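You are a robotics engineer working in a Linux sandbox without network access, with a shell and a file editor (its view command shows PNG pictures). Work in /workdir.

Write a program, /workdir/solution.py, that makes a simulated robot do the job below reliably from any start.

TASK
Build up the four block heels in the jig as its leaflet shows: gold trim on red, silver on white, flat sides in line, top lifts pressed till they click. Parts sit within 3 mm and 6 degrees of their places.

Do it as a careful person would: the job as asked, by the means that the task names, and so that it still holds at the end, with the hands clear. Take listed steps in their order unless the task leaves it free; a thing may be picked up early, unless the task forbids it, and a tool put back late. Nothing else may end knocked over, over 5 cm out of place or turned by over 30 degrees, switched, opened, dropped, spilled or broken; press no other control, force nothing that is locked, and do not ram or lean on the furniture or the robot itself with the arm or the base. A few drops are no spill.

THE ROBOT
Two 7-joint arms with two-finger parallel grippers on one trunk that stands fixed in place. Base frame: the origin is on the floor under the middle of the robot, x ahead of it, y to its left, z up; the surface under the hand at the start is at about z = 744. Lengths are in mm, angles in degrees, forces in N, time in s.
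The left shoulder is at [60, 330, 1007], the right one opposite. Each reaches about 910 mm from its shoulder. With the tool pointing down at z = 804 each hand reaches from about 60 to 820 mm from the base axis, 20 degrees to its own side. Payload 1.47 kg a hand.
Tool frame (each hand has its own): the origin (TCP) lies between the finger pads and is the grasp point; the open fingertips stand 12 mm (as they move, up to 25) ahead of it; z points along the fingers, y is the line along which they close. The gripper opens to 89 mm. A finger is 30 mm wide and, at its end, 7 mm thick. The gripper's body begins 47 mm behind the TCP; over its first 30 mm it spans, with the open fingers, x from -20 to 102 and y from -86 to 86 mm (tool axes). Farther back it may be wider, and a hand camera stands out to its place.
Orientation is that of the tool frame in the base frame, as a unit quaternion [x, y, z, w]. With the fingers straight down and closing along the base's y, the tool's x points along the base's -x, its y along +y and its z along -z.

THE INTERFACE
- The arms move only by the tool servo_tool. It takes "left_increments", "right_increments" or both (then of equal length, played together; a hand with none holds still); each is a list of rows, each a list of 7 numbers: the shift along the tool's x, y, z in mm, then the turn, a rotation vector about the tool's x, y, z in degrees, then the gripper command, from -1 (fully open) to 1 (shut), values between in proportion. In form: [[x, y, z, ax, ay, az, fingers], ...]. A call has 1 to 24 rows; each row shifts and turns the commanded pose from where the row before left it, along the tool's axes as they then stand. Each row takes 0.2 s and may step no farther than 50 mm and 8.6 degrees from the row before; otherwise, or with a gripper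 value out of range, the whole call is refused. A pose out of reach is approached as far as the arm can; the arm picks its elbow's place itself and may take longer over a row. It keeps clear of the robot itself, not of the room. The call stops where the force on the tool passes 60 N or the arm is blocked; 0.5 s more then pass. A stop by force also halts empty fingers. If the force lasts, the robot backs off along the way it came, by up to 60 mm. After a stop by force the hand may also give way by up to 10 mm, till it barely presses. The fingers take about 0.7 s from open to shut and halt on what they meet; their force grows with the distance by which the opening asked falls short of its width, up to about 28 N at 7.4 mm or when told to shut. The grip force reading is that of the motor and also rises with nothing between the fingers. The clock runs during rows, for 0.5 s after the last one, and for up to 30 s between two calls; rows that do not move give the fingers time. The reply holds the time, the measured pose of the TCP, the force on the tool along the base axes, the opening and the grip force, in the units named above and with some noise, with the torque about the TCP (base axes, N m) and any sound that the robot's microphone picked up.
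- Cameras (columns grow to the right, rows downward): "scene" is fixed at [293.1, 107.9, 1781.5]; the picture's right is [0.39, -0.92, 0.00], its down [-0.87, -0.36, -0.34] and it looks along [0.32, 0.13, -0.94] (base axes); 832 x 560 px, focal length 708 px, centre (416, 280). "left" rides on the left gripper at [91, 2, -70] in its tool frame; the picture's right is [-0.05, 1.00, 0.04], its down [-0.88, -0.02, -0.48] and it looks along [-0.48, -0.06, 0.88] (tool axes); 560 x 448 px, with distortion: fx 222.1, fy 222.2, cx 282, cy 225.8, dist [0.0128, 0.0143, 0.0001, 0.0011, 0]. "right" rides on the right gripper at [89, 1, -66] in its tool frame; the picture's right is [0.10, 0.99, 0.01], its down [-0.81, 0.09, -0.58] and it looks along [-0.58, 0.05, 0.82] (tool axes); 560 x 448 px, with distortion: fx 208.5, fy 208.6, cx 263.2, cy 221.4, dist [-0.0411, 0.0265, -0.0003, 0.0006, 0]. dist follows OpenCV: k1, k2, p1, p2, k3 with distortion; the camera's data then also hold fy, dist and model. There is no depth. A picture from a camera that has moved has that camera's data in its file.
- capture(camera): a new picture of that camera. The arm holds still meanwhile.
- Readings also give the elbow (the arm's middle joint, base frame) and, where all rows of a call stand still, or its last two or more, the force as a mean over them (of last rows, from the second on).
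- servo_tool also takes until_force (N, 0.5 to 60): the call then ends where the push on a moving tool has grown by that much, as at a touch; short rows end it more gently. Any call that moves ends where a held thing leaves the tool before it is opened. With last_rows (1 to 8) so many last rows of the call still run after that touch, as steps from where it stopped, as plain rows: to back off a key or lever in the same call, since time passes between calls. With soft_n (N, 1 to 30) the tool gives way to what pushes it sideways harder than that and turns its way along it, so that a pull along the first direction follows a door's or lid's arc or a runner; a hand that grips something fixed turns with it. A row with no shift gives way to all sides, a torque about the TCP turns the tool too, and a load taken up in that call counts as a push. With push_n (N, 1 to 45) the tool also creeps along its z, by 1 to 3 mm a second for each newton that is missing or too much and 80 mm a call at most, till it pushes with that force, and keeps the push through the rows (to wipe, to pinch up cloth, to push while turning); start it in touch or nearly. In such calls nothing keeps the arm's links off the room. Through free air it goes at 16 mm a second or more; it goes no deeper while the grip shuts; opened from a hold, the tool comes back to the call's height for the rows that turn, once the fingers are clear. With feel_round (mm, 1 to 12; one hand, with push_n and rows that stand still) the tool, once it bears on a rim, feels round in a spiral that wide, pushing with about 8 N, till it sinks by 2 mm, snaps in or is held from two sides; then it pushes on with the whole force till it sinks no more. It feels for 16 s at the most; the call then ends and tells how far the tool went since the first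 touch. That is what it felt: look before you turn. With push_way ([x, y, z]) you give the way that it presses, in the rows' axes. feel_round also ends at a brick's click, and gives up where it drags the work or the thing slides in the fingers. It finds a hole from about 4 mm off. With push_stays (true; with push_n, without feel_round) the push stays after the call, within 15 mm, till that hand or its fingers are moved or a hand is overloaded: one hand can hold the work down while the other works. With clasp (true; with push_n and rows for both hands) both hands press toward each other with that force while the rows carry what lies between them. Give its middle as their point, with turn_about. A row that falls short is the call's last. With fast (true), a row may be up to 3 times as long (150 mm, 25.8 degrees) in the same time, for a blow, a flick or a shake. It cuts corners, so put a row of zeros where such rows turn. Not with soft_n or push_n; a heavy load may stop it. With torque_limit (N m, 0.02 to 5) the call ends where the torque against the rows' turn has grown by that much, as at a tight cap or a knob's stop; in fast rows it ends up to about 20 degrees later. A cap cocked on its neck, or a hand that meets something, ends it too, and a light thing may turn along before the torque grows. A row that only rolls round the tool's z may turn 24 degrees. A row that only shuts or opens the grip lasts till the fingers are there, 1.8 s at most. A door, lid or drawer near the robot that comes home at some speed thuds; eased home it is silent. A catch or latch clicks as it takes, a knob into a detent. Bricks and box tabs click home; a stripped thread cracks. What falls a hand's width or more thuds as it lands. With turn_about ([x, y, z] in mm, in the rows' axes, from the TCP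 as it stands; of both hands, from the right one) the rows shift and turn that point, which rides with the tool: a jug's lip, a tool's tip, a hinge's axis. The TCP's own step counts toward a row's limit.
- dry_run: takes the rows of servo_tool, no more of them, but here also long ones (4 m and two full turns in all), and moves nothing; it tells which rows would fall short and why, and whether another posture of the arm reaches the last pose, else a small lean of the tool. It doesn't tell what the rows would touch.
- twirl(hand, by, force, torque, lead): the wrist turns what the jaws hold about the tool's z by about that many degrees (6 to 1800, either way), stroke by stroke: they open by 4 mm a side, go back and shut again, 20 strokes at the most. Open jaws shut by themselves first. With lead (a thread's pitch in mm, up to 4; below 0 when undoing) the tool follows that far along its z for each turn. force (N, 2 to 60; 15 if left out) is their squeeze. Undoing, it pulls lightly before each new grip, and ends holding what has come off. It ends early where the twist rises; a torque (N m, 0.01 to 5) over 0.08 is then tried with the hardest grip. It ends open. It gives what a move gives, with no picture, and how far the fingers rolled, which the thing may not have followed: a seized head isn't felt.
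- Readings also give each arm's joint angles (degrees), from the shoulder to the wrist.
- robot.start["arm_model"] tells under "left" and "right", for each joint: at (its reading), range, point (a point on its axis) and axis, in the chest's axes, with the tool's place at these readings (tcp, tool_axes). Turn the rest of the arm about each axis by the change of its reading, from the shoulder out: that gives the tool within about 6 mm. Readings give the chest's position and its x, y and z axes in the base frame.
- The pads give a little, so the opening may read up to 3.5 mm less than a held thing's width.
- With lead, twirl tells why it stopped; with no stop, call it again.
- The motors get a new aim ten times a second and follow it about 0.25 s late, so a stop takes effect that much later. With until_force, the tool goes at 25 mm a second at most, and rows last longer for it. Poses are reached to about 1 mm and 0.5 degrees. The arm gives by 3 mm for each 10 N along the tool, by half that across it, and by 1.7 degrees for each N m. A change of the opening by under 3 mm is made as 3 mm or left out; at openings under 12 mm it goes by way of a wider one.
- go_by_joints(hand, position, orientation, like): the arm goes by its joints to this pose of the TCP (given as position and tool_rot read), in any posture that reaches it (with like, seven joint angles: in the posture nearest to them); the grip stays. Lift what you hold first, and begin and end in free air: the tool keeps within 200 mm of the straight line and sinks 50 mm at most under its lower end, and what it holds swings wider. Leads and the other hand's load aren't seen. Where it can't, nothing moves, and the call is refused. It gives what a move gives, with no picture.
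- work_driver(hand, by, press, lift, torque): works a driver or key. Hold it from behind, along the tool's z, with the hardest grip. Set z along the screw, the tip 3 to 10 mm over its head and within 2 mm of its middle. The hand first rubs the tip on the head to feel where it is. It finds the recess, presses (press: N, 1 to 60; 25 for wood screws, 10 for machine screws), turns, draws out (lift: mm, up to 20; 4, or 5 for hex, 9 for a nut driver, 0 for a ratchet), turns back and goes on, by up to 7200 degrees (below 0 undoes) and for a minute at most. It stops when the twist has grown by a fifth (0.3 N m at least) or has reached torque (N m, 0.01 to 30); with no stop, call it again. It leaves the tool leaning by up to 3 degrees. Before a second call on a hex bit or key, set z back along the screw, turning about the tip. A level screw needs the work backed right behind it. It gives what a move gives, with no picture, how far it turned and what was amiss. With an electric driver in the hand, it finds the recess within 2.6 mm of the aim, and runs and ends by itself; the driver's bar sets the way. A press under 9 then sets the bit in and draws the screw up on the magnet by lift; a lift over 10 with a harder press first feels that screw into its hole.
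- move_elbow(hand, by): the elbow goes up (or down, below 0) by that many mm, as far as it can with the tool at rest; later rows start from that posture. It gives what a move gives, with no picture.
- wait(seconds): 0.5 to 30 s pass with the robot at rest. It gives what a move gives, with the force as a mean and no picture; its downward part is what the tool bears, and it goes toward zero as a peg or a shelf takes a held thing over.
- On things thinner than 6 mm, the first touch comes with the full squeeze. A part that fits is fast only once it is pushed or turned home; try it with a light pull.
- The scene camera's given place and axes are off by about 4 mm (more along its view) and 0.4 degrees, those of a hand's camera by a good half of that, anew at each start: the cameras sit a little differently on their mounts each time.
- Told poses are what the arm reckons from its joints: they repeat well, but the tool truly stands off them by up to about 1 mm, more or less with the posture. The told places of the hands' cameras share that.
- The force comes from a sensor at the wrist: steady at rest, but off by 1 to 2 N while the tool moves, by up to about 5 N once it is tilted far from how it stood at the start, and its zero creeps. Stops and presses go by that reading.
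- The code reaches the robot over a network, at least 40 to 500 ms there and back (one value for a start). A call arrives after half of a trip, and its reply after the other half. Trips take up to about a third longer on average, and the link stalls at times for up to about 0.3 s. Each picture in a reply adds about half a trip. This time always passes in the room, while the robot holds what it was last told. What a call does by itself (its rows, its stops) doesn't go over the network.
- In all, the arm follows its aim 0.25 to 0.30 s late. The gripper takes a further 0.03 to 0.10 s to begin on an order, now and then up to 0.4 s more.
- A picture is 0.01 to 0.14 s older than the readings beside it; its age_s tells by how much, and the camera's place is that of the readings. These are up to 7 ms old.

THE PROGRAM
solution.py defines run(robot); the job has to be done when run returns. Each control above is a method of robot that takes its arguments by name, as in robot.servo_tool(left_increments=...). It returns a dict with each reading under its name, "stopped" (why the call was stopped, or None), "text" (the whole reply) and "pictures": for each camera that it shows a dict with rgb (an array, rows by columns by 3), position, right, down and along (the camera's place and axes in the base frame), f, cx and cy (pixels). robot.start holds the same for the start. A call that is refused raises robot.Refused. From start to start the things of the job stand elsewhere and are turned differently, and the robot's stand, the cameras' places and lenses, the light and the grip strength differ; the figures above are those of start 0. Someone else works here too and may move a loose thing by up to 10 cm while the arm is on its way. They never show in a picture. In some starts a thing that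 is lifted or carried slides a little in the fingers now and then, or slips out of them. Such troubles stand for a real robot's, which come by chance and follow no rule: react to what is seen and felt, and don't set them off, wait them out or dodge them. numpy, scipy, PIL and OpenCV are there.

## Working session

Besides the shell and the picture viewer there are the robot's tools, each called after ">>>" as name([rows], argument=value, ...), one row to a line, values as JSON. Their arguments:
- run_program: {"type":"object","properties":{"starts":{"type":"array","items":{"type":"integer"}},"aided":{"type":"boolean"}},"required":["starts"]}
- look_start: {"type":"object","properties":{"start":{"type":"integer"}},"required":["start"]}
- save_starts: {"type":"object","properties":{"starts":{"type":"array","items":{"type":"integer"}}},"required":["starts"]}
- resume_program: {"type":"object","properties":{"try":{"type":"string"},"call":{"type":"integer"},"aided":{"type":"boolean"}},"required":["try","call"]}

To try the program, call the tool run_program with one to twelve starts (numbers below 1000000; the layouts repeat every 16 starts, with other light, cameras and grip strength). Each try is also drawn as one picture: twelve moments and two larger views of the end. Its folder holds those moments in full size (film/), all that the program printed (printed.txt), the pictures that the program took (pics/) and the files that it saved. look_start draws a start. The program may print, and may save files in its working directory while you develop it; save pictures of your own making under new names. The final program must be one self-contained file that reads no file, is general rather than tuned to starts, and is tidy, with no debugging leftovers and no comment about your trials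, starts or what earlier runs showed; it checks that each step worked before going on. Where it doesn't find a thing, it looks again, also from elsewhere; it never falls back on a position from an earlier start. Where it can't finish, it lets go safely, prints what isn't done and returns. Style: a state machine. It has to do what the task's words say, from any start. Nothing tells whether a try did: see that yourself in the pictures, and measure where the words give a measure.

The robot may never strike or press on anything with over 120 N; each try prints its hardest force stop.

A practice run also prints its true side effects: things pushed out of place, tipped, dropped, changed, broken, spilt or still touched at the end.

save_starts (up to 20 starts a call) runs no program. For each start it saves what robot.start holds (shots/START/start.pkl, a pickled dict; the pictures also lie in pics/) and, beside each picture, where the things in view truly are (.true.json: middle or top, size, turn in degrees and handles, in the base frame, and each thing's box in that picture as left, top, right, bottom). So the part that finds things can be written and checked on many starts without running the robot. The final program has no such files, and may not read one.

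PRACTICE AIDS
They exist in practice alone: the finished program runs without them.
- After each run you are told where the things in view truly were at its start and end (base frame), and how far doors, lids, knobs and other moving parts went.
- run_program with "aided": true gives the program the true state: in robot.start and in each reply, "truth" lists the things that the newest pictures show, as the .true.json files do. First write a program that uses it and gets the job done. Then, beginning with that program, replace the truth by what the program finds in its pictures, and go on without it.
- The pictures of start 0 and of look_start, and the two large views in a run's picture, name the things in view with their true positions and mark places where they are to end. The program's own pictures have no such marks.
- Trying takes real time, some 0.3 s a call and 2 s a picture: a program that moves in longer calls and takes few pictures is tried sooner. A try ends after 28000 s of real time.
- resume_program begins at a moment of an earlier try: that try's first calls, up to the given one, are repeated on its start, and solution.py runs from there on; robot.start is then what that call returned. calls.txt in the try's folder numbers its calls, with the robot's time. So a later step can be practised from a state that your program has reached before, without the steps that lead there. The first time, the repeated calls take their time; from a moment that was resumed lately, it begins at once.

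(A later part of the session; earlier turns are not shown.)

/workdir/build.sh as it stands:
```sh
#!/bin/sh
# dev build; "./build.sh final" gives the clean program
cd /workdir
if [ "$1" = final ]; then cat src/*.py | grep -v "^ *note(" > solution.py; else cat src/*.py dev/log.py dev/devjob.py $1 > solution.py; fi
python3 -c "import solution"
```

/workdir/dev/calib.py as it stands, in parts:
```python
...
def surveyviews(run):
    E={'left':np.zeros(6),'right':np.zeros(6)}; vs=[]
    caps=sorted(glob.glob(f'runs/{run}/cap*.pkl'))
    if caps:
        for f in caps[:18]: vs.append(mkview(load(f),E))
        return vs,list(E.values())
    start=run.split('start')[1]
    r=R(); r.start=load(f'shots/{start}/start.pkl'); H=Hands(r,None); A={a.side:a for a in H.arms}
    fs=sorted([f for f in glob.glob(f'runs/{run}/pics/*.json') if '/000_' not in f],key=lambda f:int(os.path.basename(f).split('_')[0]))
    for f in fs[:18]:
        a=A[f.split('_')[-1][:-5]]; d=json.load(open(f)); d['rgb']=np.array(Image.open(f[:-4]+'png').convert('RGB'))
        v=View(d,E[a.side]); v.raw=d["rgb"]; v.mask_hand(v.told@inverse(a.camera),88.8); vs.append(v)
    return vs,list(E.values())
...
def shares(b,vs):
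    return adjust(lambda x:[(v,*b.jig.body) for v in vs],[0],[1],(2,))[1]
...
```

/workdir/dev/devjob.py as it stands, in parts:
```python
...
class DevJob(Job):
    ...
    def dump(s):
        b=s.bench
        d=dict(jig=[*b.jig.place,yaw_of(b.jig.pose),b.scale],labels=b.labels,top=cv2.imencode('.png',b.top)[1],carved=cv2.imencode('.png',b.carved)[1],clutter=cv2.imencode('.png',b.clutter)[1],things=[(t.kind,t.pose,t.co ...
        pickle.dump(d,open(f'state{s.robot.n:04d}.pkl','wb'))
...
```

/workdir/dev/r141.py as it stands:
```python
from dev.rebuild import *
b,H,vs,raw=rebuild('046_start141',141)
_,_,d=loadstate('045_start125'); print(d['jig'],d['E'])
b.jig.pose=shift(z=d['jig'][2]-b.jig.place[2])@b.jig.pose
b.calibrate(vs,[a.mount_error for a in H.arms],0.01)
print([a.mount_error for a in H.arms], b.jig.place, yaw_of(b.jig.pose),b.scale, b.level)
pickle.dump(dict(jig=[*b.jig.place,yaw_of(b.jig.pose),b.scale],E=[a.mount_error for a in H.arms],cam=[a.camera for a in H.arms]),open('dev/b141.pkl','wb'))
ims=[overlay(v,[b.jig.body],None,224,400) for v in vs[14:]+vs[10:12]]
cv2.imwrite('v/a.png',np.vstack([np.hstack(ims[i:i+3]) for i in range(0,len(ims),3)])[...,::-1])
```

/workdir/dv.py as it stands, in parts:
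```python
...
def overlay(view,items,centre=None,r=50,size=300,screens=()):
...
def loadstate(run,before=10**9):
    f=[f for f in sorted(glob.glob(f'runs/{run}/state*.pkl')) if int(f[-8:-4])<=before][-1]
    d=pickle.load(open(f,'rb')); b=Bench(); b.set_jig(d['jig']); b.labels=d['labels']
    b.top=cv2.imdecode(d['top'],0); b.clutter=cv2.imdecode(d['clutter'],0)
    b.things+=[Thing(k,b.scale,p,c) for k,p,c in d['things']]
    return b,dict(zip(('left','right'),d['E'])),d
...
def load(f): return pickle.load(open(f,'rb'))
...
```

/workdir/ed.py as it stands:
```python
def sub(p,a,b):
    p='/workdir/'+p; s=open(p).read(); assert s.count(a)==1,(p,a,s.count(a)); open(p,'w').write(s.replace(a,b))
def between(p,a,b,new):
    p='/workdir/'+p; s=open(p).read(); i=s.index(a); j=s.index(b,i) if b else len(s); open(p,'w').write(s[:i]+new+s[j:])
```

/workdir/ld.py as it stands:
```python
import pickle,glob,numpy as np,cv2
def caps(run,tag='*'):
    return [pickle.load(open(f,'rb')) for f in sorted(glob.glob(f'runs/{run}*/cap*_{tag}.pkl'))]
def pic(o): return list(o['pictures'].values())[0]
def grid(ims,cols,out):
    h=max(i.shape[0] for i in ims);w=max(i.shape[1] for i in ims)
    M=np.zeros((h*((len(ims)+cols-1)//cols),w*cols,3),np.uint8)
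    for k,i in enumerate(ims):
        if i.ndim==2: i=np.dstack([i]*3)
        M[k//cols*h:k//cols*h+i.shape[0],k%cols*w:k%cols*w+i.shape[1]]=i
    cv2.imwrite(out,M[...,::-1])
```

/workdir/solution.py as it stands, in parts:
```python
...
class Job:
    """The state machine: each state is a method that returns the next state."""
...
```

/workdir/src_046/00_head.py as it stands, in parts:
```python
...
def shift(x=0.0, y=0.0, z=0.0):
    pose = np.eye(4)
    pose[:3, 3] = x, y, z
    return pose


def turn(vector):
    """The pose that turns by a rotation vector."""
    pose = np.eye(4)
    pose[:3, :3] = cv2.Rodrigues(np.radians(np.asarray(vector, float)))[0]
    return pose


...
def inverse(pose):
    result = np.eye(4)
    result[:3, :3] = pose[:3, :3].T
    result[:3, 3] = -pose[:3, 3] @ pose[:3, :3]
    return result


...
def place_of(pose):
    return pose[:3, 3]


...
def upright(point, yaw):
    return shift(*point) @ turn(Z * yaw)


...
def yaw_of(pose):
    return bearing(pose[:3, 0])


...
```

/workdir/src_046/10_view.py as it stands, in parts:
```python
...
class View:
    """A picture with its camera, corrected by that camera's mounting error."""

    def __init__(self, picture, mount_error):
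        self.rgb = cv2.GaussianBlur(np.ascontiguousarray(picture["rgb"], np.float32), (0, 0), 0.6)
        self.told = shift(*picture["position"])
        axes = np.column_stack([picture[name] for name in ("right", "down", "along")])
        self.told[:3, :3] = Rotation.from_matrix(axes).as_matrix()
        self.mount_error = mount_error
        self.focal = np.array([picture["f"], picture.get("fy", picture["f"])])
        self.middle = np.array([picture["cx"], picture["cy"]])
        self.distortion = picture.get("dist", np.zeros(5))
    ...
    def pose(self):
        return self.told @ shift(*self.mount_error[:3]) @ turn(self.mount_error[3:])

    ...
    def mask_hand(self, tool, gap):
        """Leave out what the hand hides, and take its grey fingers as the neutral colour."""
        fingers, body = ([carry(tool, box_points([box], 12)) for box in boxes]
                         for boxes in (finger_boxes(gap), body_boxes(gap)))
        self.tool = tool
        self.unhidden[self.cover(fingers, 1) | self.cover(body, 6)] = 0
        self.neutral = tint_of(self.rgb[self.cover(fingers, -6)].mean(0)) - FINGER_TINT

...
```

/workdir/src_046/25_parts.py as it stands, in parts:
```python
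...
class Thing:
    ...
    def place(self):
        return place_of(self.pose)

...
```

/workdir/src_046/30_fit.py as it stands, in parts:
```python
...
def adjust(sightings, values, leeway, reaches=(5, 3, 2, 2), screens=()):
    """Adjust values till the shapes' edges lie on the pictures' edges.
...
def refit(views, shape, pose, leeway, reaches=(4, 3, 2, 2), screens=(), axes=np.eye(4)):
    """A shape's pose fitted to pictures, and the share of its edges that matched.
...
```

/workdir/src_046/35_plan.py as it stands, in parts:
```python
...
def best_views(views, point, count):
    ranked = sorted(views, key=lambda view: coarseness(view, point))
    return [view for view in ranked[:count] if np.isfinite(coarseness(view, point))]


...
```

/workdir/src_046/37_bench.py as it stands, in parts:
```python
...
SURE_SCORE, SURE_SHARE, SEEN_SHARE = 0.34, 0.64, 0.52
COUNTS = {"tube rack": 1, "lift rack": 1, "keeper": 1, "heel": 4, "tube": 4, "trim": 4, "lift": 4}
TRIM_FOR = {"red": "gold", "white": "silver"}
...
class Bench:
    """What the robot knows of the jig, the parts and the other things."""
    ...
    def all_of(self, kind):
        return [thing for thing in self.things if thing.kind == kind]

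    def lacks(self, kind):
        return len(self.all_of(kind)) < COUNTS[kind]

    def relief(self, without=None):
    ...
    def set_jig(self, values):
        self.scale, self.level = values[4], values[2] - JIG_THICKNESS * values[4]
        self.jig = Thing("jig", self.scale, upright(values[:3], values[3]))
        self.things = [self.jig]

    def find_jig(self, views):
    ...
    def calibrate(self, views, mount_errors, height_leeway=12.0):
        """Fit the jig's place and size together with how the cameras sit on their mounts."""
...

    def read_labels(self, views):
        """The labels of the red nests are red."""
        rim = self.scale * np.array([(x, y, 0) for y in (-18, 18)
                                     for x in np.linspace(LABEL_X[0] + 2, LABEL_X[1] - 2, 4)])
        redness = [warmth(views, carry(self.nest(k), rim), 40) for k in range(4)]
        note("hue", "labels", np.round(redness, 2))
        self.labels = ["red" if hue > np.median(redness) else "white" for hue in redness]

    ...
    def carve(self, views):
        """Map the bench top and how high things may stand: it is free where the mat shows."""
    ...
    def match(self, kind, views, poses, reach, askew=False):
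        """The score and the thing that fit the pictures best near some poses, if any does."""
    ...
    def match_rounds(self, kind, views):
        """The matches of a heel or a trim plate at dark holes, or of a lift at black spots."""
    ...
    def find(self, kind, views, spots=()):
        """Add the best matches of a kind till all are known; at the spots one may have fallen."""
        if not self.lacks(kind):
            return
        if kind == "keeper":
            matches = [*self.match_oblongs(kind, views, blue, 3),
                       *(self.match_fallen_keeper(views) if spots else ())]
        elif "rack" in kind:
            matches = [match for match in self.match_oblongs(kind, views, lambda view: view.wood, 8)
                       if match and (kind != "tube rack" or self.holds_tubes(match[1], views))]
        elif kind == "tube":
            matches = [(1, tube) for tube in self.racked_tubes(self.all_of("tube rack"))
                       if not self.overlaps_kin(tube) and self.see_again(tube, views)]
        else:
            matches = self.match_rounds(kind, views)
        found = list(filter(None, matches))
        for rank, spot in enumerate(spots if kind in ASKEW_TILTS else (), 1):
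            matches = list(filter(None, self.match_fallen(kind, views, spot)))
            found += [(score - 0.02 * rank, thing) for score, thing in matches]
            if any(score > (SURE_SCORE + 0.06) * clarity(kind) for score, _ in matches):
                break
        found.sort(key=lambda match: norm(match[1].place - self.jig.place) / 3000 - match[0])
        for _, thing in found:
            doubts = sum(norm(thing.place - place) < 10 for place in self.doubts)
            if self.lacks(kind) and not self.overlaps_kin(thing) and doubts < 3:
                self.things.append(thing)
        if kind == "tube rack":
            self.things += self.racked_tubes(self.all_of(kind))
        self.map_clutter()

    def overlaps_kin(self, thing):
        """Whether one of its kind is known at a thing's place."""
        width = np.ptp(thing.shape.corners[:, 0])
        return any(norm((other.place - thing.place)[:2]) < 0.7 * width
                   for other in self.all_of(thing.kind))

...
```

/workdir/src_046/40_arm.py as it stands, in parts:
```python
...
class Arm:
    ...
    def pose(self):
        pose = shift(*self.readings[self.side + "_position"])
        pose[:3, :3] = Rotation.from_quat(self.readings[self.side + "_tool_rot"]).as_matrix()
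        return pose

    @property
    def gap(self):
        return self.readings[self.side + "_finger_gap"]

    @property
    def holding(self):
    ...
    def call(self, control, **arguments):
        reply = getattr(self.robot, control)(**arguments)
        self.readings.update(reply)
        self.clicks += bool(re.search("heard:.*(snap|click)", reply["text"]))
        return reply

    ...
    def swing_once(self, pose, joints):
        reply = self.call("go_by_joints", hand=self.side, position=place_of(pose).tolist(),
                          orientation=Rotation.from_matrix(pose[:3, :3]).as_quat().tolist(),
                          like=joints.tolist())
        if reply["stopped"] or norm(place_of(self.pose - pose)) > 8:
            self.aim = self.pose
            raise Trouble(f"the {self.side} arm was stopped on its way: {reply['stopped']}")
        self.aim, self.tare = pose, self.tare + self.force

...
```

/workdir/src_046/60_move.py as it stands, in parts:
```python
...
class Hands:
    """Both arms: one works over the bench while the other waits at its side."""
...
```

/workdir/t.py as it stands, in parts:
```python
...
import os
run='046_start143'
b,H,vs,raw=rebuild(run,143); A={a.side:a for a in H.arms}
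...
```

```bash
cd /workdir && cat > t2.py <<'E'
from dev.calib import *
vs,E=surveyviews('046_start143'); b=Bench()
b.find_jig(vs[:10]); b.calibrate(vs[:10],E); b.calibrate(vs,E); J=[*b.jig.place,yaw_of(b.jig.pose),b.scale]; E0=np.array(E)
print(loadstate('045_start127')[2]['jig'],J,E,shares(b,vs))
for z in (751.3,752.4,753.0):
    b.set_jig([J[0],J[1],z,*J[3:]]); E[0][:],E[1][:]=E0; b.calibrate(vs,E,0.01); b.carve(vs)
    for k in list(COUNTS)[:5]: b.find(k,vs)
    print(z,[(t.place,t.colour) for t in b.all_of('heel')])
    print([(round(s,2),t.place,t.colour) for s,t in filter(None,b.match_rounds('trim',vs))])
E
python3 t2.py; cat > t3.py <<'E'
import glob,json,os,sys,numpy as np
fs=sorted(glob.glob(f'runs/{sys.argv[1]}/pics/*.json'),key=lambda f:int(os.path.basename(f).split('_')[0]))
for f in fs[21:96]:
    d=json.load(open(f)); p=np.array(d['position']); a=np.array(d['along']); q=p+a*(760-p[2])/a[2]
    print(os.path.basename(f)[:5],q[:2].round().astype(int),int(p[2]),end=' | ')
E
python3 t3.py 046_start143
```

```text
[np.float64(676.8496450684031), np.float64(0.6397900885985279), np.float64(751.3227727846245), 2.5196656543853497, np.float64(1.0060937552549454)] [np.float64(675.6905526155164), np.float64(-0.4413148413757455), np.float64(751.908510063499), 2.63010574181865, np.float64(1.0041055630896623)] [array([ 1.13, -0.16,  3.11, -0.11,  0.16, -0.01]), array([-2.81, -0.86,  2.68, -0.09, -0.17,  0.15])] [0.84 0.87 0.88 0.85 0.96 0.9  0.73 0.7  0.87 0.71 0.84 0.92 0.87 0.79 0.93 0.9  0.9  0.87]
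751.3 [(array([603.1 , 244.42, 739.34]), 'red'), (array([568.07, -81.83, 739.88]), 'red'), (array([ 663.75, -289.17,  739.92]), 'white'), (array([431.9 , 104.44, 739.12]), 'white')]
[(np.float32(0.48), array([780.38, 390.57, 739.25]), 'gold'), (np.float32(0.53), array([572.35, 114.02, 739.96]), 'gold'), (np.float32(0.41), array([ 404.06, -218.67,  739.7 ]), 'silver')]
752.4 [(array([567.73, -81.87, 740.73]), 'red'), (array([602.91, 244.46, 740.44]), 'red'), (array([ 663.61, -289.31,  740.92]), 'white'), (array([431.73, 104.39, 740.2 ]), 'white')]
[(np.float32(0.48), array([780.18, 390.53, 740.34]), 'gold'), (np.float32(0.53), array([572.03, 114.16, 740.7 ]), 'gold'), (np.float32(0.41), array([ 403.96, -218.63,  740.82]), 'silver')]
753.0 [(array([567.52, -81.9 , 741.16]), 'red'), (array([602.81, 244.48, 741.04]), 'red'), (array([ 663.55, -289.37,  741.49]), 'white'), (array([431.63, 104.37, 740.75]), 'white')]
[(np.float32(0.48), array([780.06, 390.49, 740.92]), 'gold'), (np.float32(0.52), array([571.85, 114.22, 741.11]), 'gold'), (np.float32(0.41), array([ 403.9 , -218.65,  741.43]), 'silver')]
067_l [582 228] 915 | 069_l [603 239] 882 | 073_l [612 297] 955 | 076_l [549 243] 954 | 078_l [612 191] 954 | 082_l [540 319] 915 | 084_l [561 323] 883 | 090_l [581 327] 855 | 094_l [649  97] 913 | 104_l [645  97] 918 | 111_l [636 115] 930 | 114_l [579 -57] 915 | 116_l [565 -77] 882 | 122_l [554 -92] 855 | 127_l [651  27] 912 | 136_l [648  25] 917 | 145_r [406  98] 916 | 147_r [423 113] 883 | 153_r [437 126] 855 | 157_r [662 -57] 914 | 166_r [662 -60] 919 | 169_r [ 638 -279] 917 | 172_r [ 661 -277] 884 | 177_r [ 681 -275] 855 | 181_r [695 -84] 913 | 192_r [697 -82] 920 | 195_r [728 -68] 976 | 198_r [ 791 -157] 895 | 200_r [ 785 -135] 863 | 205_r [ 779 -117] 835 | 218_r [534  25]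 995 | 220_r [462 -74] 994 | 222_r [ 573 -128] 994 | 230_l [485 -82] 965 | 233_l [531 -46] 895 | 235_l [539 -67] 862 | 241_l [547 -86] 834 | 245_l [636  16] 903 | 252_l [634  19] 910 | 263_l [630  11] 898 | 266_l [776 261] 929 | 268_l [791 254] 897 | 274_l [804 248] 868 | 278_l [650 107] 938 | 285_l [653 107] 941 | 289_l [760 234] 928 | 291_l [775 227] 896 | 296_l [788 221] 868 | 300_l [654  37] 937 | 307_l [656  35] 940 | 311_l [743 208] 929 | 313_l [758 201] 896 | 318_l [771 194] 868 | 322_l [657 -34] 936 | 329_l [658 -34] 941 | 333_l [737 174] 939 | 335_l [748 173] 906 | 340_l [758 173] 878 | 344_l [ 670 -107] 947 | 351_l [ 669 -105] 948 | 355_l [784 384] 903 | 357_l [799 383] 872 | 362_l [815 382] 843 | 365_l [678  93] 937 | 374_l [680  94] 934 | 380_l [576 124] 891 | 382_l [559 108] 859 | 387_l [544  95] 831 | 391_l [641  26] 923 | 401_l [645  25] 920 | 409_r [ 390 -213] 891 | 411_r [ 408 -199] 859 | 416_r [ 422 -187] 830 | 421_r [650 -21] 924 | 429_r [651 -21] 922 | 
```

```bash
cd /workdir && cat dev/devjob.py; cat > r.py <<'E'


_sw=Job.sweep
def sweep(s):
    try: return _sw(s)
    finally:
        print([(np.round(t.place).tolist(),t.colour) for t in s.bench.all_of(s.step.kind)])
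        if s.step.kind=='trim': s.step.troubles=20
Job.sweep=sweep
E
./build.sh r.py
```

```text
import traceback
NAMES={'heel':'block heel','keeper':'keeper','tube':'tube','trim':'trim','lift':'lift'}
class DevJob(Job):
    def __init__(s, robot):
        super().__init__(robot); s.robot=robot; s.k=0; globals()['note']=s.note
        names=[n for n in vars(Job) if not n.startswith('_')]
        for name in names[names.index('survey'):]: setattr(s,name,s.wrapped(name,getattr(s,name)))
        if 'RESUME' in globals():
            d=pickle.load(open(RESUME,'rb')); b=s.bench; b.set_jig(d['jig']); b.labels=d['labels']; b.top=cv2.imdecode(d['top'],0); b.clutter=cv2.imdecode(d['clutter'],0)
            b.carved=cv2.imdecode(d.get('carved',d['clutter']),0); b.things+=[Thing(k,b.scale,p,c) for k,p,c in d['things']]
            for t,(i,done) in zip(s.steps,d['steps']): t.part,t.done=b.things[i] if i else None,done
            for a,e in zip(s.hands.arms,d['E']): a.mount_error[:]=e; a.grip=float(np.clip(1-2*a.gap/FULL_GAP,-1,1))
            s.survey=s.choose; s.lost_at=np.array(globals().get("LOST",b.jig.place),float)
    def wrapped(s,name,f):
        def g():
            s.robot.tag=f'{s.step}'.replace(' ','')+'-'+name; t=time.process_time()
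            if name=='choose': s.dump()
            s.robot.note('STATE',s.step,name,'call',s.robot.n)
            try: r=f()
            except Trouble as e: s.robot.note('TROUBLE',s.step,name,e); raise
            if name in('measure_jig','find_parts'): s.robot.note('jig',s.bench.jig.place,round(yaw_of(s.bench.jig.pose),2),'level',round(s.bench.level,2),'scale',round(s.bench.scale,3),*[a.mount_error for a in s.hands.arms],s.bench.labels)
            if name=='find_parts': s.robot.note('found',len(s.bench.things))
            if name=='choose' and r==s.approach: s.robot.note('PLAN',s.step,s.arm.side,s.part.place,f't{tilt_of(s.part.pose):.0f}>{tilt_of(s.plan.goal):.0f} g{s.plan.grasp.good_for}','lean',round(180-tilt_of(s.part.pose@s.plan.grasp.tool)),round(180-tilt_of(s.plan.goal@s.plan.grasp.tool)),'yaw',round(yaw_of(s.plan.grasp.tool)),'final' if s.plan.final else f'RELAY {place_of(s.plan.goal)}')
            return r
        g.__name__=name
        return g
    def dump(s):
        b=s.bench
        d=dict(jig=[*b.jig.place,yaw_of(b.jig.pose),b.scale],labels=b.labels,top=cv2.imencode('.png',b.top)[1],carved=cv2.imencode('.png',b.carved)[1],clutter=cv2.imencode('.png',b.clutter)[1],things=[(t.kind,t.pose,t.colour) for t in b.things[1:]],E=[a.mount_error for a in s.hands.arms],steps=[(b.things.index(t.part) if t.part in b.things else None,t.done) for t in s.steps])
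        pickle.dump(d,open(f'state{s.robot.n:04d}.pkl','wb'))
    def err(s,thing,pose):
        c=[t for t in (s.robot.truth or []) if NAMES.get(thing.kind,'#') in t['name']]
        if not c: return ''
        k=thing.shape.corners; mid=carry(pose,(k.min(0)+k.max(0))/2); t=min(c,key=lambda t:norm(mid-t['centre']))
        return f"true-est {np.round(t['centre']-mid,1)} yaw {wrap(t['yaw']+90-yaw_of(pose)) if thing.kind!='tube' else 0:.1f} tilt {t['tilt']}/{tilt_of(pose):.1f}"
    def note(s,what,*a):
        if what in('seen','held'):
            thing,pose,share,view=a; old=view.tool@s.arm.hold if what=='held' else thing.pose
            d=place_of(pose)-place_of(old); r=turn_of(pose@inverse(old))
            if what=='held': d=d@view.tool[:3,:3]; r=r@view.tool[:3,:3]
            s.robot.note(what,thing.kind,f'share {share:.2f} moved',d,'turned',r.round(1),s.err(thing,pose))
            im=cv2.resize(view.rgb,None,fx=2,fy=2,interpolation=cv2.INTER_CUBIC).clip(0,255).astype(np.uint8)
            for p in edge_pixels(view,thing.shape,pose,s.bench.screens(thing) if what=='seen' else ())[1]: cv2.circle(im,(int(round(2*p[0]+.5)),int(round(2*p[1]+.5))),1,(0,255,255),-1)
            if thing.kind not in('jig','keeper'): im=cv2.getRectSubPix(im,(280,280),tuple(map(float,2*view.project(carry(pose,thing.shape.corners.mean(0))))))
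            cv2.imwrite(f'ov{s.robot.n:04d}_{s.robot.tag}_{what}_{thing.kind}.jpg',im[...,::-1])
        elif what=='lost':
            s.dump()
            cv2.imwrite(f'lost{s.robot.n:04d}.jpg',np.hstack([v.rgb for v in a[0]])[...,::-1].astype(np.uint8))
            s.robot.note('! lost at',a[1].round(),[(t['centre'],t['yaw'],t['tilt']) for t in s.robot.truth or [] if NAMES[s.step.kind] in t['name'] and 'rack' not in t['name'] and norm((t['centre']-a[1])[:2])<130])
        else: s.robot.note(what,*a)
def run(robot):
    robot=Logged(robot)
    try: DevJob(robot).run()
    except Exception: print(traceback.format_exc()[-900:])
```

>>> run_program(starts=[143], aided=true)

```text
start 143: the program ran to its end; ended at 852 s after 444 calls; force stops 0; side effects: none; picture: runs/049_start143/film.png
truly, at the start (base frame, mm): keeper bar middle [785.0, -78.0, 747.0], turned -82.0 degrees; red block heel middle [602.0, 244.0, 762.0], turned -66.0 degrees; steel heel tube middle [791.0, 260.0, 763.0], turned 145.0 degrees; gold trim plate middle [780.0, 391.0, 744.0], turned 169.0 degrees; red block heel middle [568.0, -82.0, 762.0], turned 141.0 degrees; steel heel tube middle [775.0, 233.0, 763.0], turned -119.0 degrees; gold trim plate middle [572.0, 114.0, 744.0], turned 129.0 degrees; white block heel middle [664.0, -289.0, 762.0], turned 12.0 degrees; steel heel tube middle [759.0, 207.0, 763.0], turned -121.0 degrees; silver trim plate middle [404.0, -219.0, 744.0], turned -43.0 degrees; white block heel middle [432.0, 104.0, 762.0], turned -131.0 degrees; steel heel tube middle [742.0, 180.0, 763.0], turned 15.0 degrees; silver trim plate middle [644.0, -402.0, 744.0], turned 152.0 degrees; top lift middle [695.0, -232.0, 749.0], turned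 -17.0 degrees; top lift middle [479.0, -182.0, 749.0], turned -89.0 degrees; top lift middle [765.0, -292.0, 749.0], turned -66.0 degrees
truly, at the end (base frame, mm): keeper bar middle [643.0, -2.0, 759.0], turned -87.0 degrees; red block heel middle [671.0, 104.0, 774.0], turned -87.0 degrees; gold trim plate middle [671.0, 105.0, 800.0], turned -87.0 degrees; red block heel middle [674.0, 35.0, 774.0], turned -87.0 degrees; gold trim plate middle [675.0, 34.0, 800.0], turned -86.0 degrees; white block heel middle [680.0, -105.0, 774.0], turned -87.0 degrees; silver trim plate middle [678.0, -35.0, 800.0], turned -88.0 degrees; white block heel middle [676.0, -36.0, 774.0], turned -88.0 degrees; silver trim plate middle [644.0, -402.0, 744.0], turned 152.0 degrees; top lift middle [695.0, -232.0, 749.0], turned -17.0 degrees; top lift middle [479.0, -182.0, 749.0], turned -89.0 degrees; top lift middle [765.0, -292.0, 749.0], turned -66.0 degrees; top lift middle [894.0, -183.0, 749.0], turned -19.0 degrees
heel 1: the part is not where it was
keeper: the part did not come along
[([675.0, 34.0, 796.0], 'gold'), ([671.0, 104.0, 796.0], 'gold'), ([678.0, -36.0, 796.0], 'silver'), ([644.0, -402.0, 740.0], 'silver')]
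Not done: trim 4, lift 1, lift 2, lift 3, lift 4
```

```bash
cd /workdir && ./build.sh final; grep -E "^# jig|plate" runs/049_start143/log.txt; cat > t2.py <<'E'
from dev.calib import *
run='046_start143'
vs,E=surveyviews(run)
dv.SURE_SCORE,dv.SURE_SHARE=.27,.56
b,E2,d=loadstate('049_start143',70); E[0][:],E[1][:]=E2.values()
b.things=[t for t in b.things if t.kind not in('trim','lift')]
print([(round(s,2),t.place,t.colour) for s,t in filter(None,b.match_rounds('trim',vs))])
p=np.array([644,-402,b.level+4]); pose=upright((644,-402,b.level),152+90)
del vs
b,E2,d=loadstate('049_start143'); b.things=[t for t in b.things if t.place[1]>-400]
r=R(); r.start=load('shots/143/start.pkl'); A={a.side:a for a in Hands(r,None).arms}
fs=sorted(glob.glob(f'runs/{run}/pics/*.json'),key=lambda f:int(os.path.basename(f).split('_')[0]))
def V(f):
    a=A[f.split('_')[-1][:-5]]; d=json.load(open(f)); d['rgb']=np.array(Image.open(f[:-4]+'png').convert('RGB'))
    v=View(d,E2[a.side]); v.raw=d["rgb"]; v.mask_hand(v.told@inverse(a.camera),41); v.f=os.path.basename(f); return v
hi=[f for f in fs[21:] if json.load(open(f))['position'][2]>1080]
vs=[V(f) for f in hi[:10]]
M=list(filter(None,b.match_rounds('trim',vs)))
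print([(round(s,2),t.place,t.colour) for s,t in M])
ims=[overlay(v,[t.body],t.place,40,200) for s,t in M for v in best_views(vs,t.place,2)]
cv2.imwrite('v/a.png',np.hstack(ims)[...,::-1])
E
python3 t2.py; sed -n '40,56p;405,465p' runs/046_start143/calls.txt | awk '{printf "%s:%s:%s ",$1,$2,substr($4,1,2)}'
```

```text
# jig [675.61  -0.46 751.83] 2.66 level 739.89 scale 1.004 [ 0.8  -0.16  3.39 -0.1   0.25  0.01] [-3.03 -0.85  2.8  -0.1  -0.12  0.15] []
# plate -0.2345381635685726
# jig [675.64  -0.45 751.6 ] 2.66 level 739.66 scale 1.004 [ 0.76 -0.3   3.65 -0.11  0.25  0.01] [-3.02 -0.98  3.03 -0.11 -0.12  0.15] ['red', 'red', 'white', 'white']
[(np.float32(0.48), array([780.36, 390.11, 739.57]), 'gold'), (np.float32(0.33), array([ 643.88, -401.67,  739.83]), 'silver'), (np.float32(0.53), array([572.33, 113.96, 740.16]), 'gold'), (np.float32(0.41), array([ 403.95, -218.99,  740.19]), 'silver'), (np.float32(0.33), array([796.16, 655.29, 739.62]), 'gold')]
[(np.float32(0.39), array([ 643.84, -402.04,  740.  ]), 'silver')]
40:65.9:go 41:66.0:ca 42:69.2:go 43:69.3:ca 44:71.8:go 45:72.0:ca 46:75.3:go 47:75.4:ca 48:78.5:go 49:80.3:se 50:84.7:se 51:85.8:se 52:117.5:go 53:119.0:se 54:119.1:ca 55:121.9:se 56:122.0:ca 405:728.5:go 406:730.2:go 407:730.4:ca 408:732.7:go 409:732.8:ca 410:734.3:go 411:734.5:ca 412:737.4:go 413:737.6:ca 414:742.4:go 415:745.1:go 416:747.3:go 417:749.3:go 418:749.5:ca 419:751.6:go 420:751.8:ca 421:753.3:go 422:753.4:ca 423:755.8:go 424:756.0:ca 425:757.8:go 426:758.0:ca 427:761.0:go 428:761.1:ca 429:764.1:go 430:767.0:go 431:767.2:ca 432:770.4:go 433:770.5:ca 434:772.9:go 435:773.0:ca 436:776.1:go 437:776.3:ca 438:780.5:go 439:782.5:go 440:784.3:go 441:786.0:go 442:786.2:ca 443:788.5:go 444:788.7:ca 445:790.3:go 446:790.5:ca 447:792.7:go 448:792.9:ca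 449:794.5:go 450:794.7:ca 451:798.1:go 452:798.3:ca 453:800.8:go 454:802.6:go 455:804.5:go 456:804.7:ca 457:807.7:go 458:807.9:ca 459:809.5:go 460:809.7:ca 461:812.1:go 462:812.2:ca 463:817.4:go 464:820.2:go 465:822.1:go 
```

```bash
cd /workdir && cat > t2.py <<'E'
from dev.calib import *
run='046_start143'
vs,E=surveyviews(run)
dv.SURE_SCORE,dv.SURE_SHARE=.27,.56
b,E2,d=loadstate('049_start143',70); E[0][:],E[1][:]=E2.values()
b.things=[t for t in b.things if t.kind not in('trim','lift')]
s,t=b.match('trim',vs,[upright((796,655,b.level),y) for y in range(0,360,15)],4)
bv=best_views(vs,t.place,5); print(s,refit(bv,t.shape,t.pose,(3,3,.5,.1,.1,10),(3,2,2))[1])
cv2.imwrite('v/a.png',np.hstack([overlay(v,[t.body],t.place,40,300) for v in bv])[...,::-1])
E
python3 t2.py; cat dev/findtest.py
```

```text
0.32159057 0.6101096272468567
import dv,sys
from dev.drops import *
N={'heel':'block heel','keeper':'keeper','trim':'trim','lift':'top lift'}
dv.SURE_SCORE=0.15; dv.SURE_SHARE=0.5
for run in sys.argv[1:]:
    b,vs=first(run); known=b.things; b.things=b.things[:1]; b.carve(vs); t0=time.time(); out=''
    match=b.match
    for kind in ("tube rack","lift rack","keeper","heel","trim","lift"):
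        ms=[]
        def spy(*a,**k):
            m=match(*a,**k)
            if m: ms.append((m[0],refit(best_views(vs,m[1].place,5),m[1].shape,m[1].pose,(.01,)*6,(2,),b.screens(m[1]))[1],m[1]))
            return m if m and m[0]>0.3 else None
        b.match=spy; b.find(kind,vs); T,F={},[(0,0)]
        for sc,sh,th in ms:
            tt=[k for k in known if k.kind==kind and norm(k.place-th.place)<22]
            if tt: T[id(tt[0])]=max(T.get(id(tt[0]),(0,0,0)),(sc,sh,angle_between(tt[0].pose[:3,2],th.pose[:3,2])))
            else: F.append((sc,sh))
        out+=f" | {kind[:6]} {len(T)} {min([v[0] for v in T.values()]+[9]):.2f}/{min([v[1] for v in T.values()]+[9]):.2f}{'!' if max([v[2] for v in T.values()]+[0])>15 else ''} F {max(F)[0]:.2f}/{max(F)[1]:.2f}".replace('0.','.')
    print(run[9:],out,f'{time.time()-t0:.0f}s',flush=True)
```

View /workdir/v/a.png

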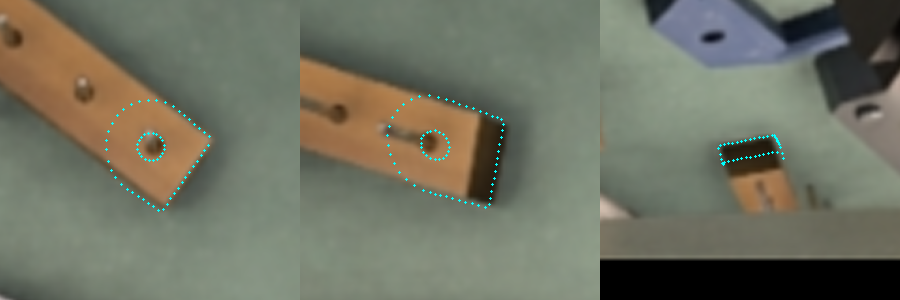

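```bash
cd /workdir
python3 - <<'E'
for run in ('046_start143','049_start143'):
    L=[l.split() for l in open(f'/workdir/runs/{run}/calls.txt')]
    caps=[i for i,l in enumerate(L) if l[3]=='capture']
    ends=caps[-1::-10][:10][::-1] if run<'047' else caps[-1:]
    print(run,[round(float(L[i+1][1])-float(L[i][1]),1) for i in ends])
E
grep -n "mount_error" src/*.py dv.py | cut -c1-150; grep -c mount_error dev/*.py | grep -v ':0' | tr '\n' ' '; python3 -c "
import json;d=json.load(open('/workdir/shots/143/pics/000_scene.true.json'));print(str(d)[:600])"
```

```text
046_start143 [4.8, 4.2, 5.2, 4.2, 4.4, 3.9, 5.2, 4.9, 4.0, 4.2]
049_start143 [10.1]
src/10_view.py:32:    def __init__(self, picture, mount_error):
src/10_view.py:37:        self.mount_error = mount_error
src/10_view.py:50:        return self.told @ shift(*self.mount_error[:3]) @ turn(self.mount_error[3:])
src/37_bench.py:115:    def calibrate(self, views, mount_errors, height_leeway=12.0):
src/37_bench.py:119:            for error, part in zip(mount_errors, values[5:].reshape(-1, 6)):
src/37_bench.py:124:                           *np.ravel(mount_errors)],
src/40_arm.py:25:        self.mount_error = np.zeros(6)
src/40_arm.py:217:        view = View(self.robot.capture(camera=self.side)["pictures"][self.side], self.mount_error)
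src/70_job.py:190:        self.bench.calibrate(self.views, [arm.mount_error for arm in self.hands.arms])
src/70_job.py:202:        bench.calibrate(self.views, [arm.mount_error for arm in self.hands.arms])
src/70_job.py:217:        bench.calibrate(self.views, [arm.mount_error for arm in self.hands.arms], 0.01)
dev/devjob.py:3 dev/exp2.py:1 dev/r141.py:3 dev/rebuild.py:2 dev/solution_038.py:11 dev/solution_039.py:11 dev/solution_046.py:11 {'time_s': 0.0, 'things': [{'name': 'keeper bar', 'centre': [785.0, -78.0, 747.0], 'size': [320.0, 18.0, 13.0], 'yaw': -82.0, 'tilt': 0, 'foot_top_z': [740.0, 753.0], 'box': [297, 164, 399, 297]}, {'name': 'red block heel', 'centre': [602.0, 244.0, 762.0], 'size': [45.0, 46.0, 44.0], 'yaw': -66.0, 'tilt': 0, 'foot_top_z': [740.0, 784.0], 'box': [290, 405, 320, 435]}, {'name': 'steel heel tube', 'centre': [791.0, 260.0, 763.0], 'size': [8.0, 7.0, 35.0], 'yaw': 145.0, 'tilt': 0, 'foot_top_z': [745.0, 780.0], 'box': [214, 350, 222, 357]}, {'name': 'gold trim plate', 'centre': [780.0, 391.0, 744.0
```

```bash
cd /workdir && cat > t.py <<'E'
from ed import *
v='src/10_view.py'
sub(v,'''    """A picture with its camera, corrected by that camera's mounting error."""

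    def __init__(self, picture, mount_error):''','''    """A picture with its camera, corrected by the errors of its arm.

    The errors are the camera's shift and turn on its mount, and the hand's shift over the bench.
    """

    def __init__(self, picture, errors):''')
sub(v,'self.mount_error = mount_error','self.errors = errors')
sub(v,'''        return self.told @ shift(*self.mount_error[:3]) @ turn(self.mount_error[3:])''','''        mount = shift(*self.errors[:3]) @ turn(self.errors[3:6])
        return shift(*self.errors[6:]) @ self.told @ mount''')
a='src/40_arm.py'
sub(a,'''        self.mount_error = np.zeros(6)
        self.camera = inverse(self.pose) @ View(robot.start["pictures"][side], np.zeros(6)).pose''','''        self.errors = np.zeros(len(ERROR_LEEWAY))
        self.camera = inverse(self.pose) @ View(robot.start["pictures"][side], self.errors).pose''')
sub(a,'''"_tool_rot"]).as_matrix()
        return pose
''','''"_tool_rot"]).as_matrix()
        return self.correction @ pose

    @property
    def correction(self):
        """The shift from where the arm reckons its tool to be to where it is."""
        return shift(*self.errors[6:])
''')
sub(a,'''        reply = self.call("go_by_joints", hand=self.side, position=place_of(pose).tolist(),
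                          orientation=Rotation.from_matrix(pose[:3, :3]).as_quat().tolist(),''','''        told = inverse(self.correction) @ pose
        reply = self.call("go_by_joints", hand=self.side, position=place_of(told).tolist(),
                          orientation=Rotation.from_matrix(told[:3, :3]).as_quat().tolist(),''')
sub(a,'''[self.side], self.mount_error)
        view.mask_hand(view.told @ inverse(self.camera), self.gap)''','''[self.side], self.errors)
        view.mask_hand(self.correction @ view.told @ inverse(self.camera), self.gap)''')
b='src/37_bench.py'
between(b,'    def calibrate(','    def read_labels','''    def calibrate(self, views, arms, height_leeway=12.0):
        """Fit the jig's place and size together with the errors of the arms and their cameras."""
        def sightings(values):
            self.set_jig(values)
            for arm, errors in zip(arms, np.split(values[5:], len(arms))):
                arm.errors[:] = errors
            return [(view, *self.jig.body) for view in views]

        adjust(sightings, [*self.jig.place, yaw_of(self.jig.pose), self.scale,
                           *np.ravel([arm.errors for arm in arms])],
               [6, 6, height_leeway, 1, 0.03] + ERROR_LEEWAY * len(arms), (7, 5, 4, 3, 2, 2))

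''')
sub(b,'COUNTS = {','ERROR_LEEWAY = [2, 2, 3, 0.25, 0.25, 0.25, 1, 1]\nCOUNTS = {')
sub(b,'''    def lacks(self, kind):
        return len(self.all_of(kind)) < COUNTS[kind]
''','''    def lacks(self, kind, colour=None):
        """Whether some of a kind are not known; where they come in colours, half have each."""
        known = sum(colour in (None, thing.colour) for thing in self.all_of(kind))
        return known < COUNTS[kind] / (2 if colour else 1)
''')
sub(b,'if self.lacks(kind) and not self.overlaps_kin(thing) and doubts < 3:','if self.lacks(kind, thing.colour) and not self.overlaps_kin(thing) and doubts < 3:')
j='src/70_job.py'
s=open(j).read().replace('[arm.mount_error for arm in self.hands.arms]','self.hands.arms'); open(j,'w').write(s)
E
cat ed.py; python3 t.py; sed -i 's/mount_error/errors/g' dev/devjob.py dev/rebuild.py dev/r141.py; sed -i 's/E=\[a.errors for a in H.arms\]/E=H.arms/' dev/rebuild.py; sed -i 's/a.errors\[:\]=e;/a.errors[:len(e)]=e;/' dev/devjob.py; sed -n 112,134p src/37_bench.py
cat > dev/calib2.py <<'E'
from dev.calib import *
import types
def runs():
    out={}
    for r in sorted(os.listdir('runs')):
        if r[:3] in ('025','026','027','033','034','035','038','039','045','046') and (len(glob.glob(f'runs/{r}/cap*.pkl'))>19 or not glob.glob(f'runs/{r}/cap*.pkl')): out[r.split('start')[1]]=r
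    return list(out.values())
def arms(E): return [types.SimpleNamespace(errors=e) for e in E]
if __name__=='__main__':
    os.makedirs('dev/cal_',exist_ok=True)
    for run in runs()[::-1][int(sys.argv[1])::2]:
        vs,E=surveyviews(run); b=Bench(); f=f'dev/cal_/{run}.pkl'
        if os.path.exists(f): J0=load(f)['J0']
        else: b.find_jig(vs[:10]); J0=[*b.jig.place,yaw_of(b.jig.pose),b.scale]
        res=dict(J0=J0)
        for name,lee in (('old',.001),('new',1)):
            dv.ERROR_LEEWAY[6:]=lee,lee
            b.set_jig(J0); E[0][:]=0; E[1][:]=0
            b.calibrate(vs[:10],arms(E)); b.calibrate(vs,arms(E)); b.calibrate(vs,arms(E),.01)
            res[name]=dict(J=[*b.jig.place,yaw_of(b.jig.pose),b.scale],E=np.array(E),sh=shares(b,vs))
        pickle.dump(res,open(f,'wb'))
E
sed -i "s/E={'left':np.zeros(6),'right':np.zeros(6)}/E={'left':np.zeros(8),'right':np.zeros(8)}/" dev/calib.py
(OMP_NUM_THREADS=1 timeout 570 python3 -m dev.calib2 0 & OMP_NUM_THREADS=1 timeout 570 python3 -m dev.calib2 1; wait) 2>&1 | tail; ls dev/cal_ | wc -l
```

```text
def sub(p,a,b):
    p='/workdir/'+p; s=open(p).read(); assert s.count(a)==1,(p,a,s.count(a)); open(p,'w').write(s.replace(a,b))
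def between(p,a,b,new):
    p='/workdir/'+p; s=open(p).read(); i=s.index(a); j=s.index(b,i) if b else len(s); open(p,'w').write(s[:i]+new+s[j:])
                score, pose = search(near, SHAPES["jig"].scaled(scale), poses, offsets)[0]
                found.append((score, [*place_of(pose), yaw_of(pose), scale]))
        if not found or max(found)[0] < 0.28:
            raise Trouble("the jig is not in sight")
        self.set_jig(max(found)[1])

    def calibrate(self, views, arms, height_leeway=12.0):
        """Fit the jig's place and size together with the errors of the arms and their cameras."""
        def sightings(values):
            self.set_jig(values)
            for arm, errors in zip(arms, np.split(values[5:], len(arms))):
                arm.errors[:] = errors
            return [(view, *self.jig.body) for view in views]

        adjust(sightings, [*self.jig.place, yaw_of(self.jig.pose), self.scale,
                           *np.ravel([arm.errors for arm in arms])],
               [6, 6, height_leeway, 1, 0.03] + ERROR_LEEWAY * len(arms), (7, 5, 4, 3, 2, 2))

    def read_labels(self, views):
        """The labels of the red nests are red."""
        rim = self.scale * np.array([(x, y, 0) for y in (-18, 18)
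                                     for x in np.linspace(LABEL_X[0] + 2, LABEL_X[1] - 2, 4)])
        redness = [warmth(views, carry(self.nest(k), rim), 40) for k in range(4)]
78
```

```bash
cd /workdir && sed -i "s/        vs,E=surveyviews(run); b=Bench(); f=f'dev\/cal_\/{run}.pkl'/        f=f'dev\/cal_\/{run}.pkl'\n        if os.path.exists(f) and len(sys.argv)<3: continue\n        vs,E=surveyviews(run); b=Bench()/" dev/calib2.py && (OMP_NUM_THREADS=1 timeout 570 python3 -m dev.calib2 0 & OMP_NUM_THREADS=1 timeout 570 python3 -m dev.calib2 1; wait) 2>&1 | tail -5; cat > dev/calstat.py <<'E'
import glob,pickle,numpy as np
np.set_printoptions(precision=2,suppress=True,linewidth=170)
R={f[9:-4]:pickle.load(open(f,'rb')) for f in sorted(glob.glob('dev/cal_/*'))}
print(len(R))
for n in ('old','new'):
    m=np.array([np.nanmin(r[n]['sh'][10:]) for r in R.values()]); print(n,'min close share',np.sort(m)[:12],np.mean([np.nanmean(r[n]['sh'][10:]) for r in R.values()]))
    E=np.array([r[n]['E'] for r in R.values()]); print(' mean',E.mean((0,1)),'sd',E.std((0,1)),'max',np.abs(E).max((0,1)))
d=np.array([r['new']['E'][0,6:]-r['new']['E'][1,6:] for r in R.values()]); print('arm diff',d.mean(0),d.std(0),np.sort(np.hypot(*d.T))[-10:])
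for k,r in R.items():
    if min(np.nanmin(r[n]['sh'][10:]) for n in('old','new'))<.68 or np.abs(r['new']['E']-r['old']['E'])[:,:2].max()>1.2: print(k,r['old']['sh'][10:],r['new']['sh'][10:],r['new']['E'][0,6:]-r['new']['E'][1,6:],(r['new']['E']-r['old']['E'])[:,:3].ravel())
E
python3 -m dev.calstat
```

```text
78
old min close share [0.23 0.37 0.4  0.41 0.44 0.49 0.53 0.58 0.6  0.63 0.63 0.64] 0.9000758560469899
 mean [-0.5   0.45  0.72 -0.08  0.05  0.02  0.   -0.  ] sd [1.49 1.78 2.7  0.15 0.15 0.18 0.   0.  ] max [4.45 5.32 7.   0.42 0.44 0.51 0.   0.  ]
new min close share [0.56 0.59 0.64 0.64 0.68 0.68 0.7  0.71 0.74 0.75 0.75 0.76] 0.9207022916048001
 mean [-0.49  0.42  0.74 -0.08  0.05  0.01  0.02 -0.  ] sd [1.48 1.73 2.73 0.15 0.14 0.17 0.34 0.37] max [4.91 4.16 7.13 0.41 0.45 0.42 0.98 1.25]
arm diff [-0.09  0.01] [0.67 0.74] [1.57 1.59 1.62 1.66 1.68 1.72 1.74 1.81 2.44 2.51]
025_start23 [0.97 0.64 0.88 0.97 0.97 0.98 0.94 0.98] [0.96 0.64 0.89 0.96 0.97 0.98 0.94 0.98] [ 0.22 -0.31] [-0.01  0.02  0.2  -0.04  0.01  0.16]
026_start21 [0.65 0.71 0.81 0.78 0.89 0.87 0.85 0.86] [0.68 0.9  0.81 0.77 0.9  0.86 0.83 0.85] [-0.93  0.25] [-0.01 -0.27 -0.02 -0.18  0.11 -0.06]
026_start27 [0.97 1.   0.99 0.83 0.94 0.87 0.89 0.92] [0.97 0.99 1.   0.95 1.   0.99 0.94 0.97] [1.22 0.99] [ 0.14 -0.73  1.33  0.28 -1.34  0.97]
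026_start36 [0.65 0.98 0.89 0.78 0.83 0.82 0.9  0.94] [0.86 0.91 0.91 0.89 0.93 0.91 0.9  0.95] [-0.92 -1.4 ] [-0.24 -0.    0.47 -0.21  0.46  0.57]
026_start41 [0.97 0.99 0.91 0.97 0.52 1.   0.44 0.95] [0.98 0.99 0.88 0.97 0.99 0.99 0.86 0.95] [0.08 1.74] [ 0.35  0.21  0.15 -0.3  -0.51 -0.18]
026_start42 [0.83 0.97 0.94 0.95 0.97 0.53 0.95 0.97] [0.92 0.97 0.95 0.98 0.98 0.56 0.95 0.97] [-0.72 -1.2 ] [-0.18  0.07  0.61  0.04  0.26  0.91]
027_start51 [0.81 0.89 0.78 0.6  0.93 0.9  0.9  0.87] [0.82 0.91 0.78 0.79 0.92 0.9  0.9  0.9 ] [ 0.6  -1.05] [-0.03  0.11  0.55  0.35 -0.07  0.63]
027_start53 [0.98 0.98 0.95 0.96 0.63 0.95 0.92 0.93] [0.98 0.98 0.95 0.98 0.92 0.94 0.91 0.93] [0.78 0.45] [ 0.27  0.28 -0.01  0.09 -0.34 -0.03]
034_start104 [0.74 0.91 0.9  0.67 0.9  0.89 0.83 0.92] [0.73 0.91 0.9  0.71 0.89 0.89 0.83 0.92] [-0.22  0.17] [ 0.    0.02 -0.11 -0.11  0.15 -0.08]
038_start110 [0.58 0.99 0.88 0.49 0.97 0.98 0.92 0.93] [0.87 0.98 0.89 0.93 0.97 0.98 0.91 0.94] [-1.09  1.45] [-0.01 -0.06  0.01 -1.47  0.02 -0.24]
038_start113 [0.64 0.82 0.79 0.84 0.93 0.93 0.88 0.83] [0.64 0.81 0.78 0.85 0.93 0.92 0.88 0.85] [ 0.6  -0.46] [ 0.02  0.03  0.13  0.44 -0.16  0.22]
038_start114 [0.86 0.9  0.89 0.75 0.9  0.91 0.8  0.65] [0.86 0.92 0.89 0.86 0.95 0.86 0.85 0.87] [-1.11  1.31] [-0.09 -0.16 -0.7  -0.39  0.06 -0.94]
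038_start116 [0.98 0.96 0.93 0.97 0.92 0.58 0.74 0.95] [0.98 0.96 0.93 0.97 0.92 0.59 0.76 0.95] [-0.06  0.18] [-0.01  0.05 -0.09 -0.04 -0.02 -0.11]
038_start117 [0.86 0.97 0.93 0.91 0.37 0.98 0.92 0.69] [0.86 0.97 0.92 0.91 0.97 0.98 0.93 0.91] [-0.89  1.31] [ 0.55 -0.72 -1.01  0.07  0.12 -0.59]
038_start119 [0.88 0.95 0.89 0.75 0.87 0.63 0.89 0.9 ] [0.88 0.95 0.89 0.78 0.91 0.77 0.89 0.9 ] [0.35 1.27] [ 0.34  0.06 -0.49  0.02 -0.12 -0.49]
038_start121 [0.95 0.81 0.97 0.98 0.23 0.97 0.93 0.49] [0.97 0.96 0.97 0.98 0.93 0.99 0.91 0.95] [-1.66 -0.02] [-0.47 -0.96 -0.46  0.01 -0.15  0.1 ]
039_start131 [0.69 0.9  0.83 0.4  0.77 0.86 0.83 0.78] [0.84 0.91 0.88 0.83 0.88 0.87 0.83 0.8 ] [ 0.07 -2.43] [-0.26  0.08  0.48  0.82  0.53  0.89]
045_start123 [0.87 0.99 0.97 0.74 0.92 0.69 0.92 0.79] [0.9  0.97 0.99 0.82 0.95 0.82 0.94 0.96] [1.48 0.66] [ 0.16 -0.78  1.2   0.54 -1.59  1.01]
045_start124 [0.96 0.98 0.96 0.67 0.85 0.95 0.95 0.94] [0.99 0.95 0.97 0.94 0.94 0.97 0.96 0.96] [-1.07 -0.11] [-0.03 -0.14 -0.08  0.05  0.4   0.21]
046_start141 [0.94 0.99 0.95 0.93 0.41 0.94 0.94 0.43] [0.95 0.99 0.94 0.93 0.96 0.99 0.94 0.94] [-1.89  1.65] [ 1.01 -2.3  -0.54 -0.03  0.08  0.02]
```

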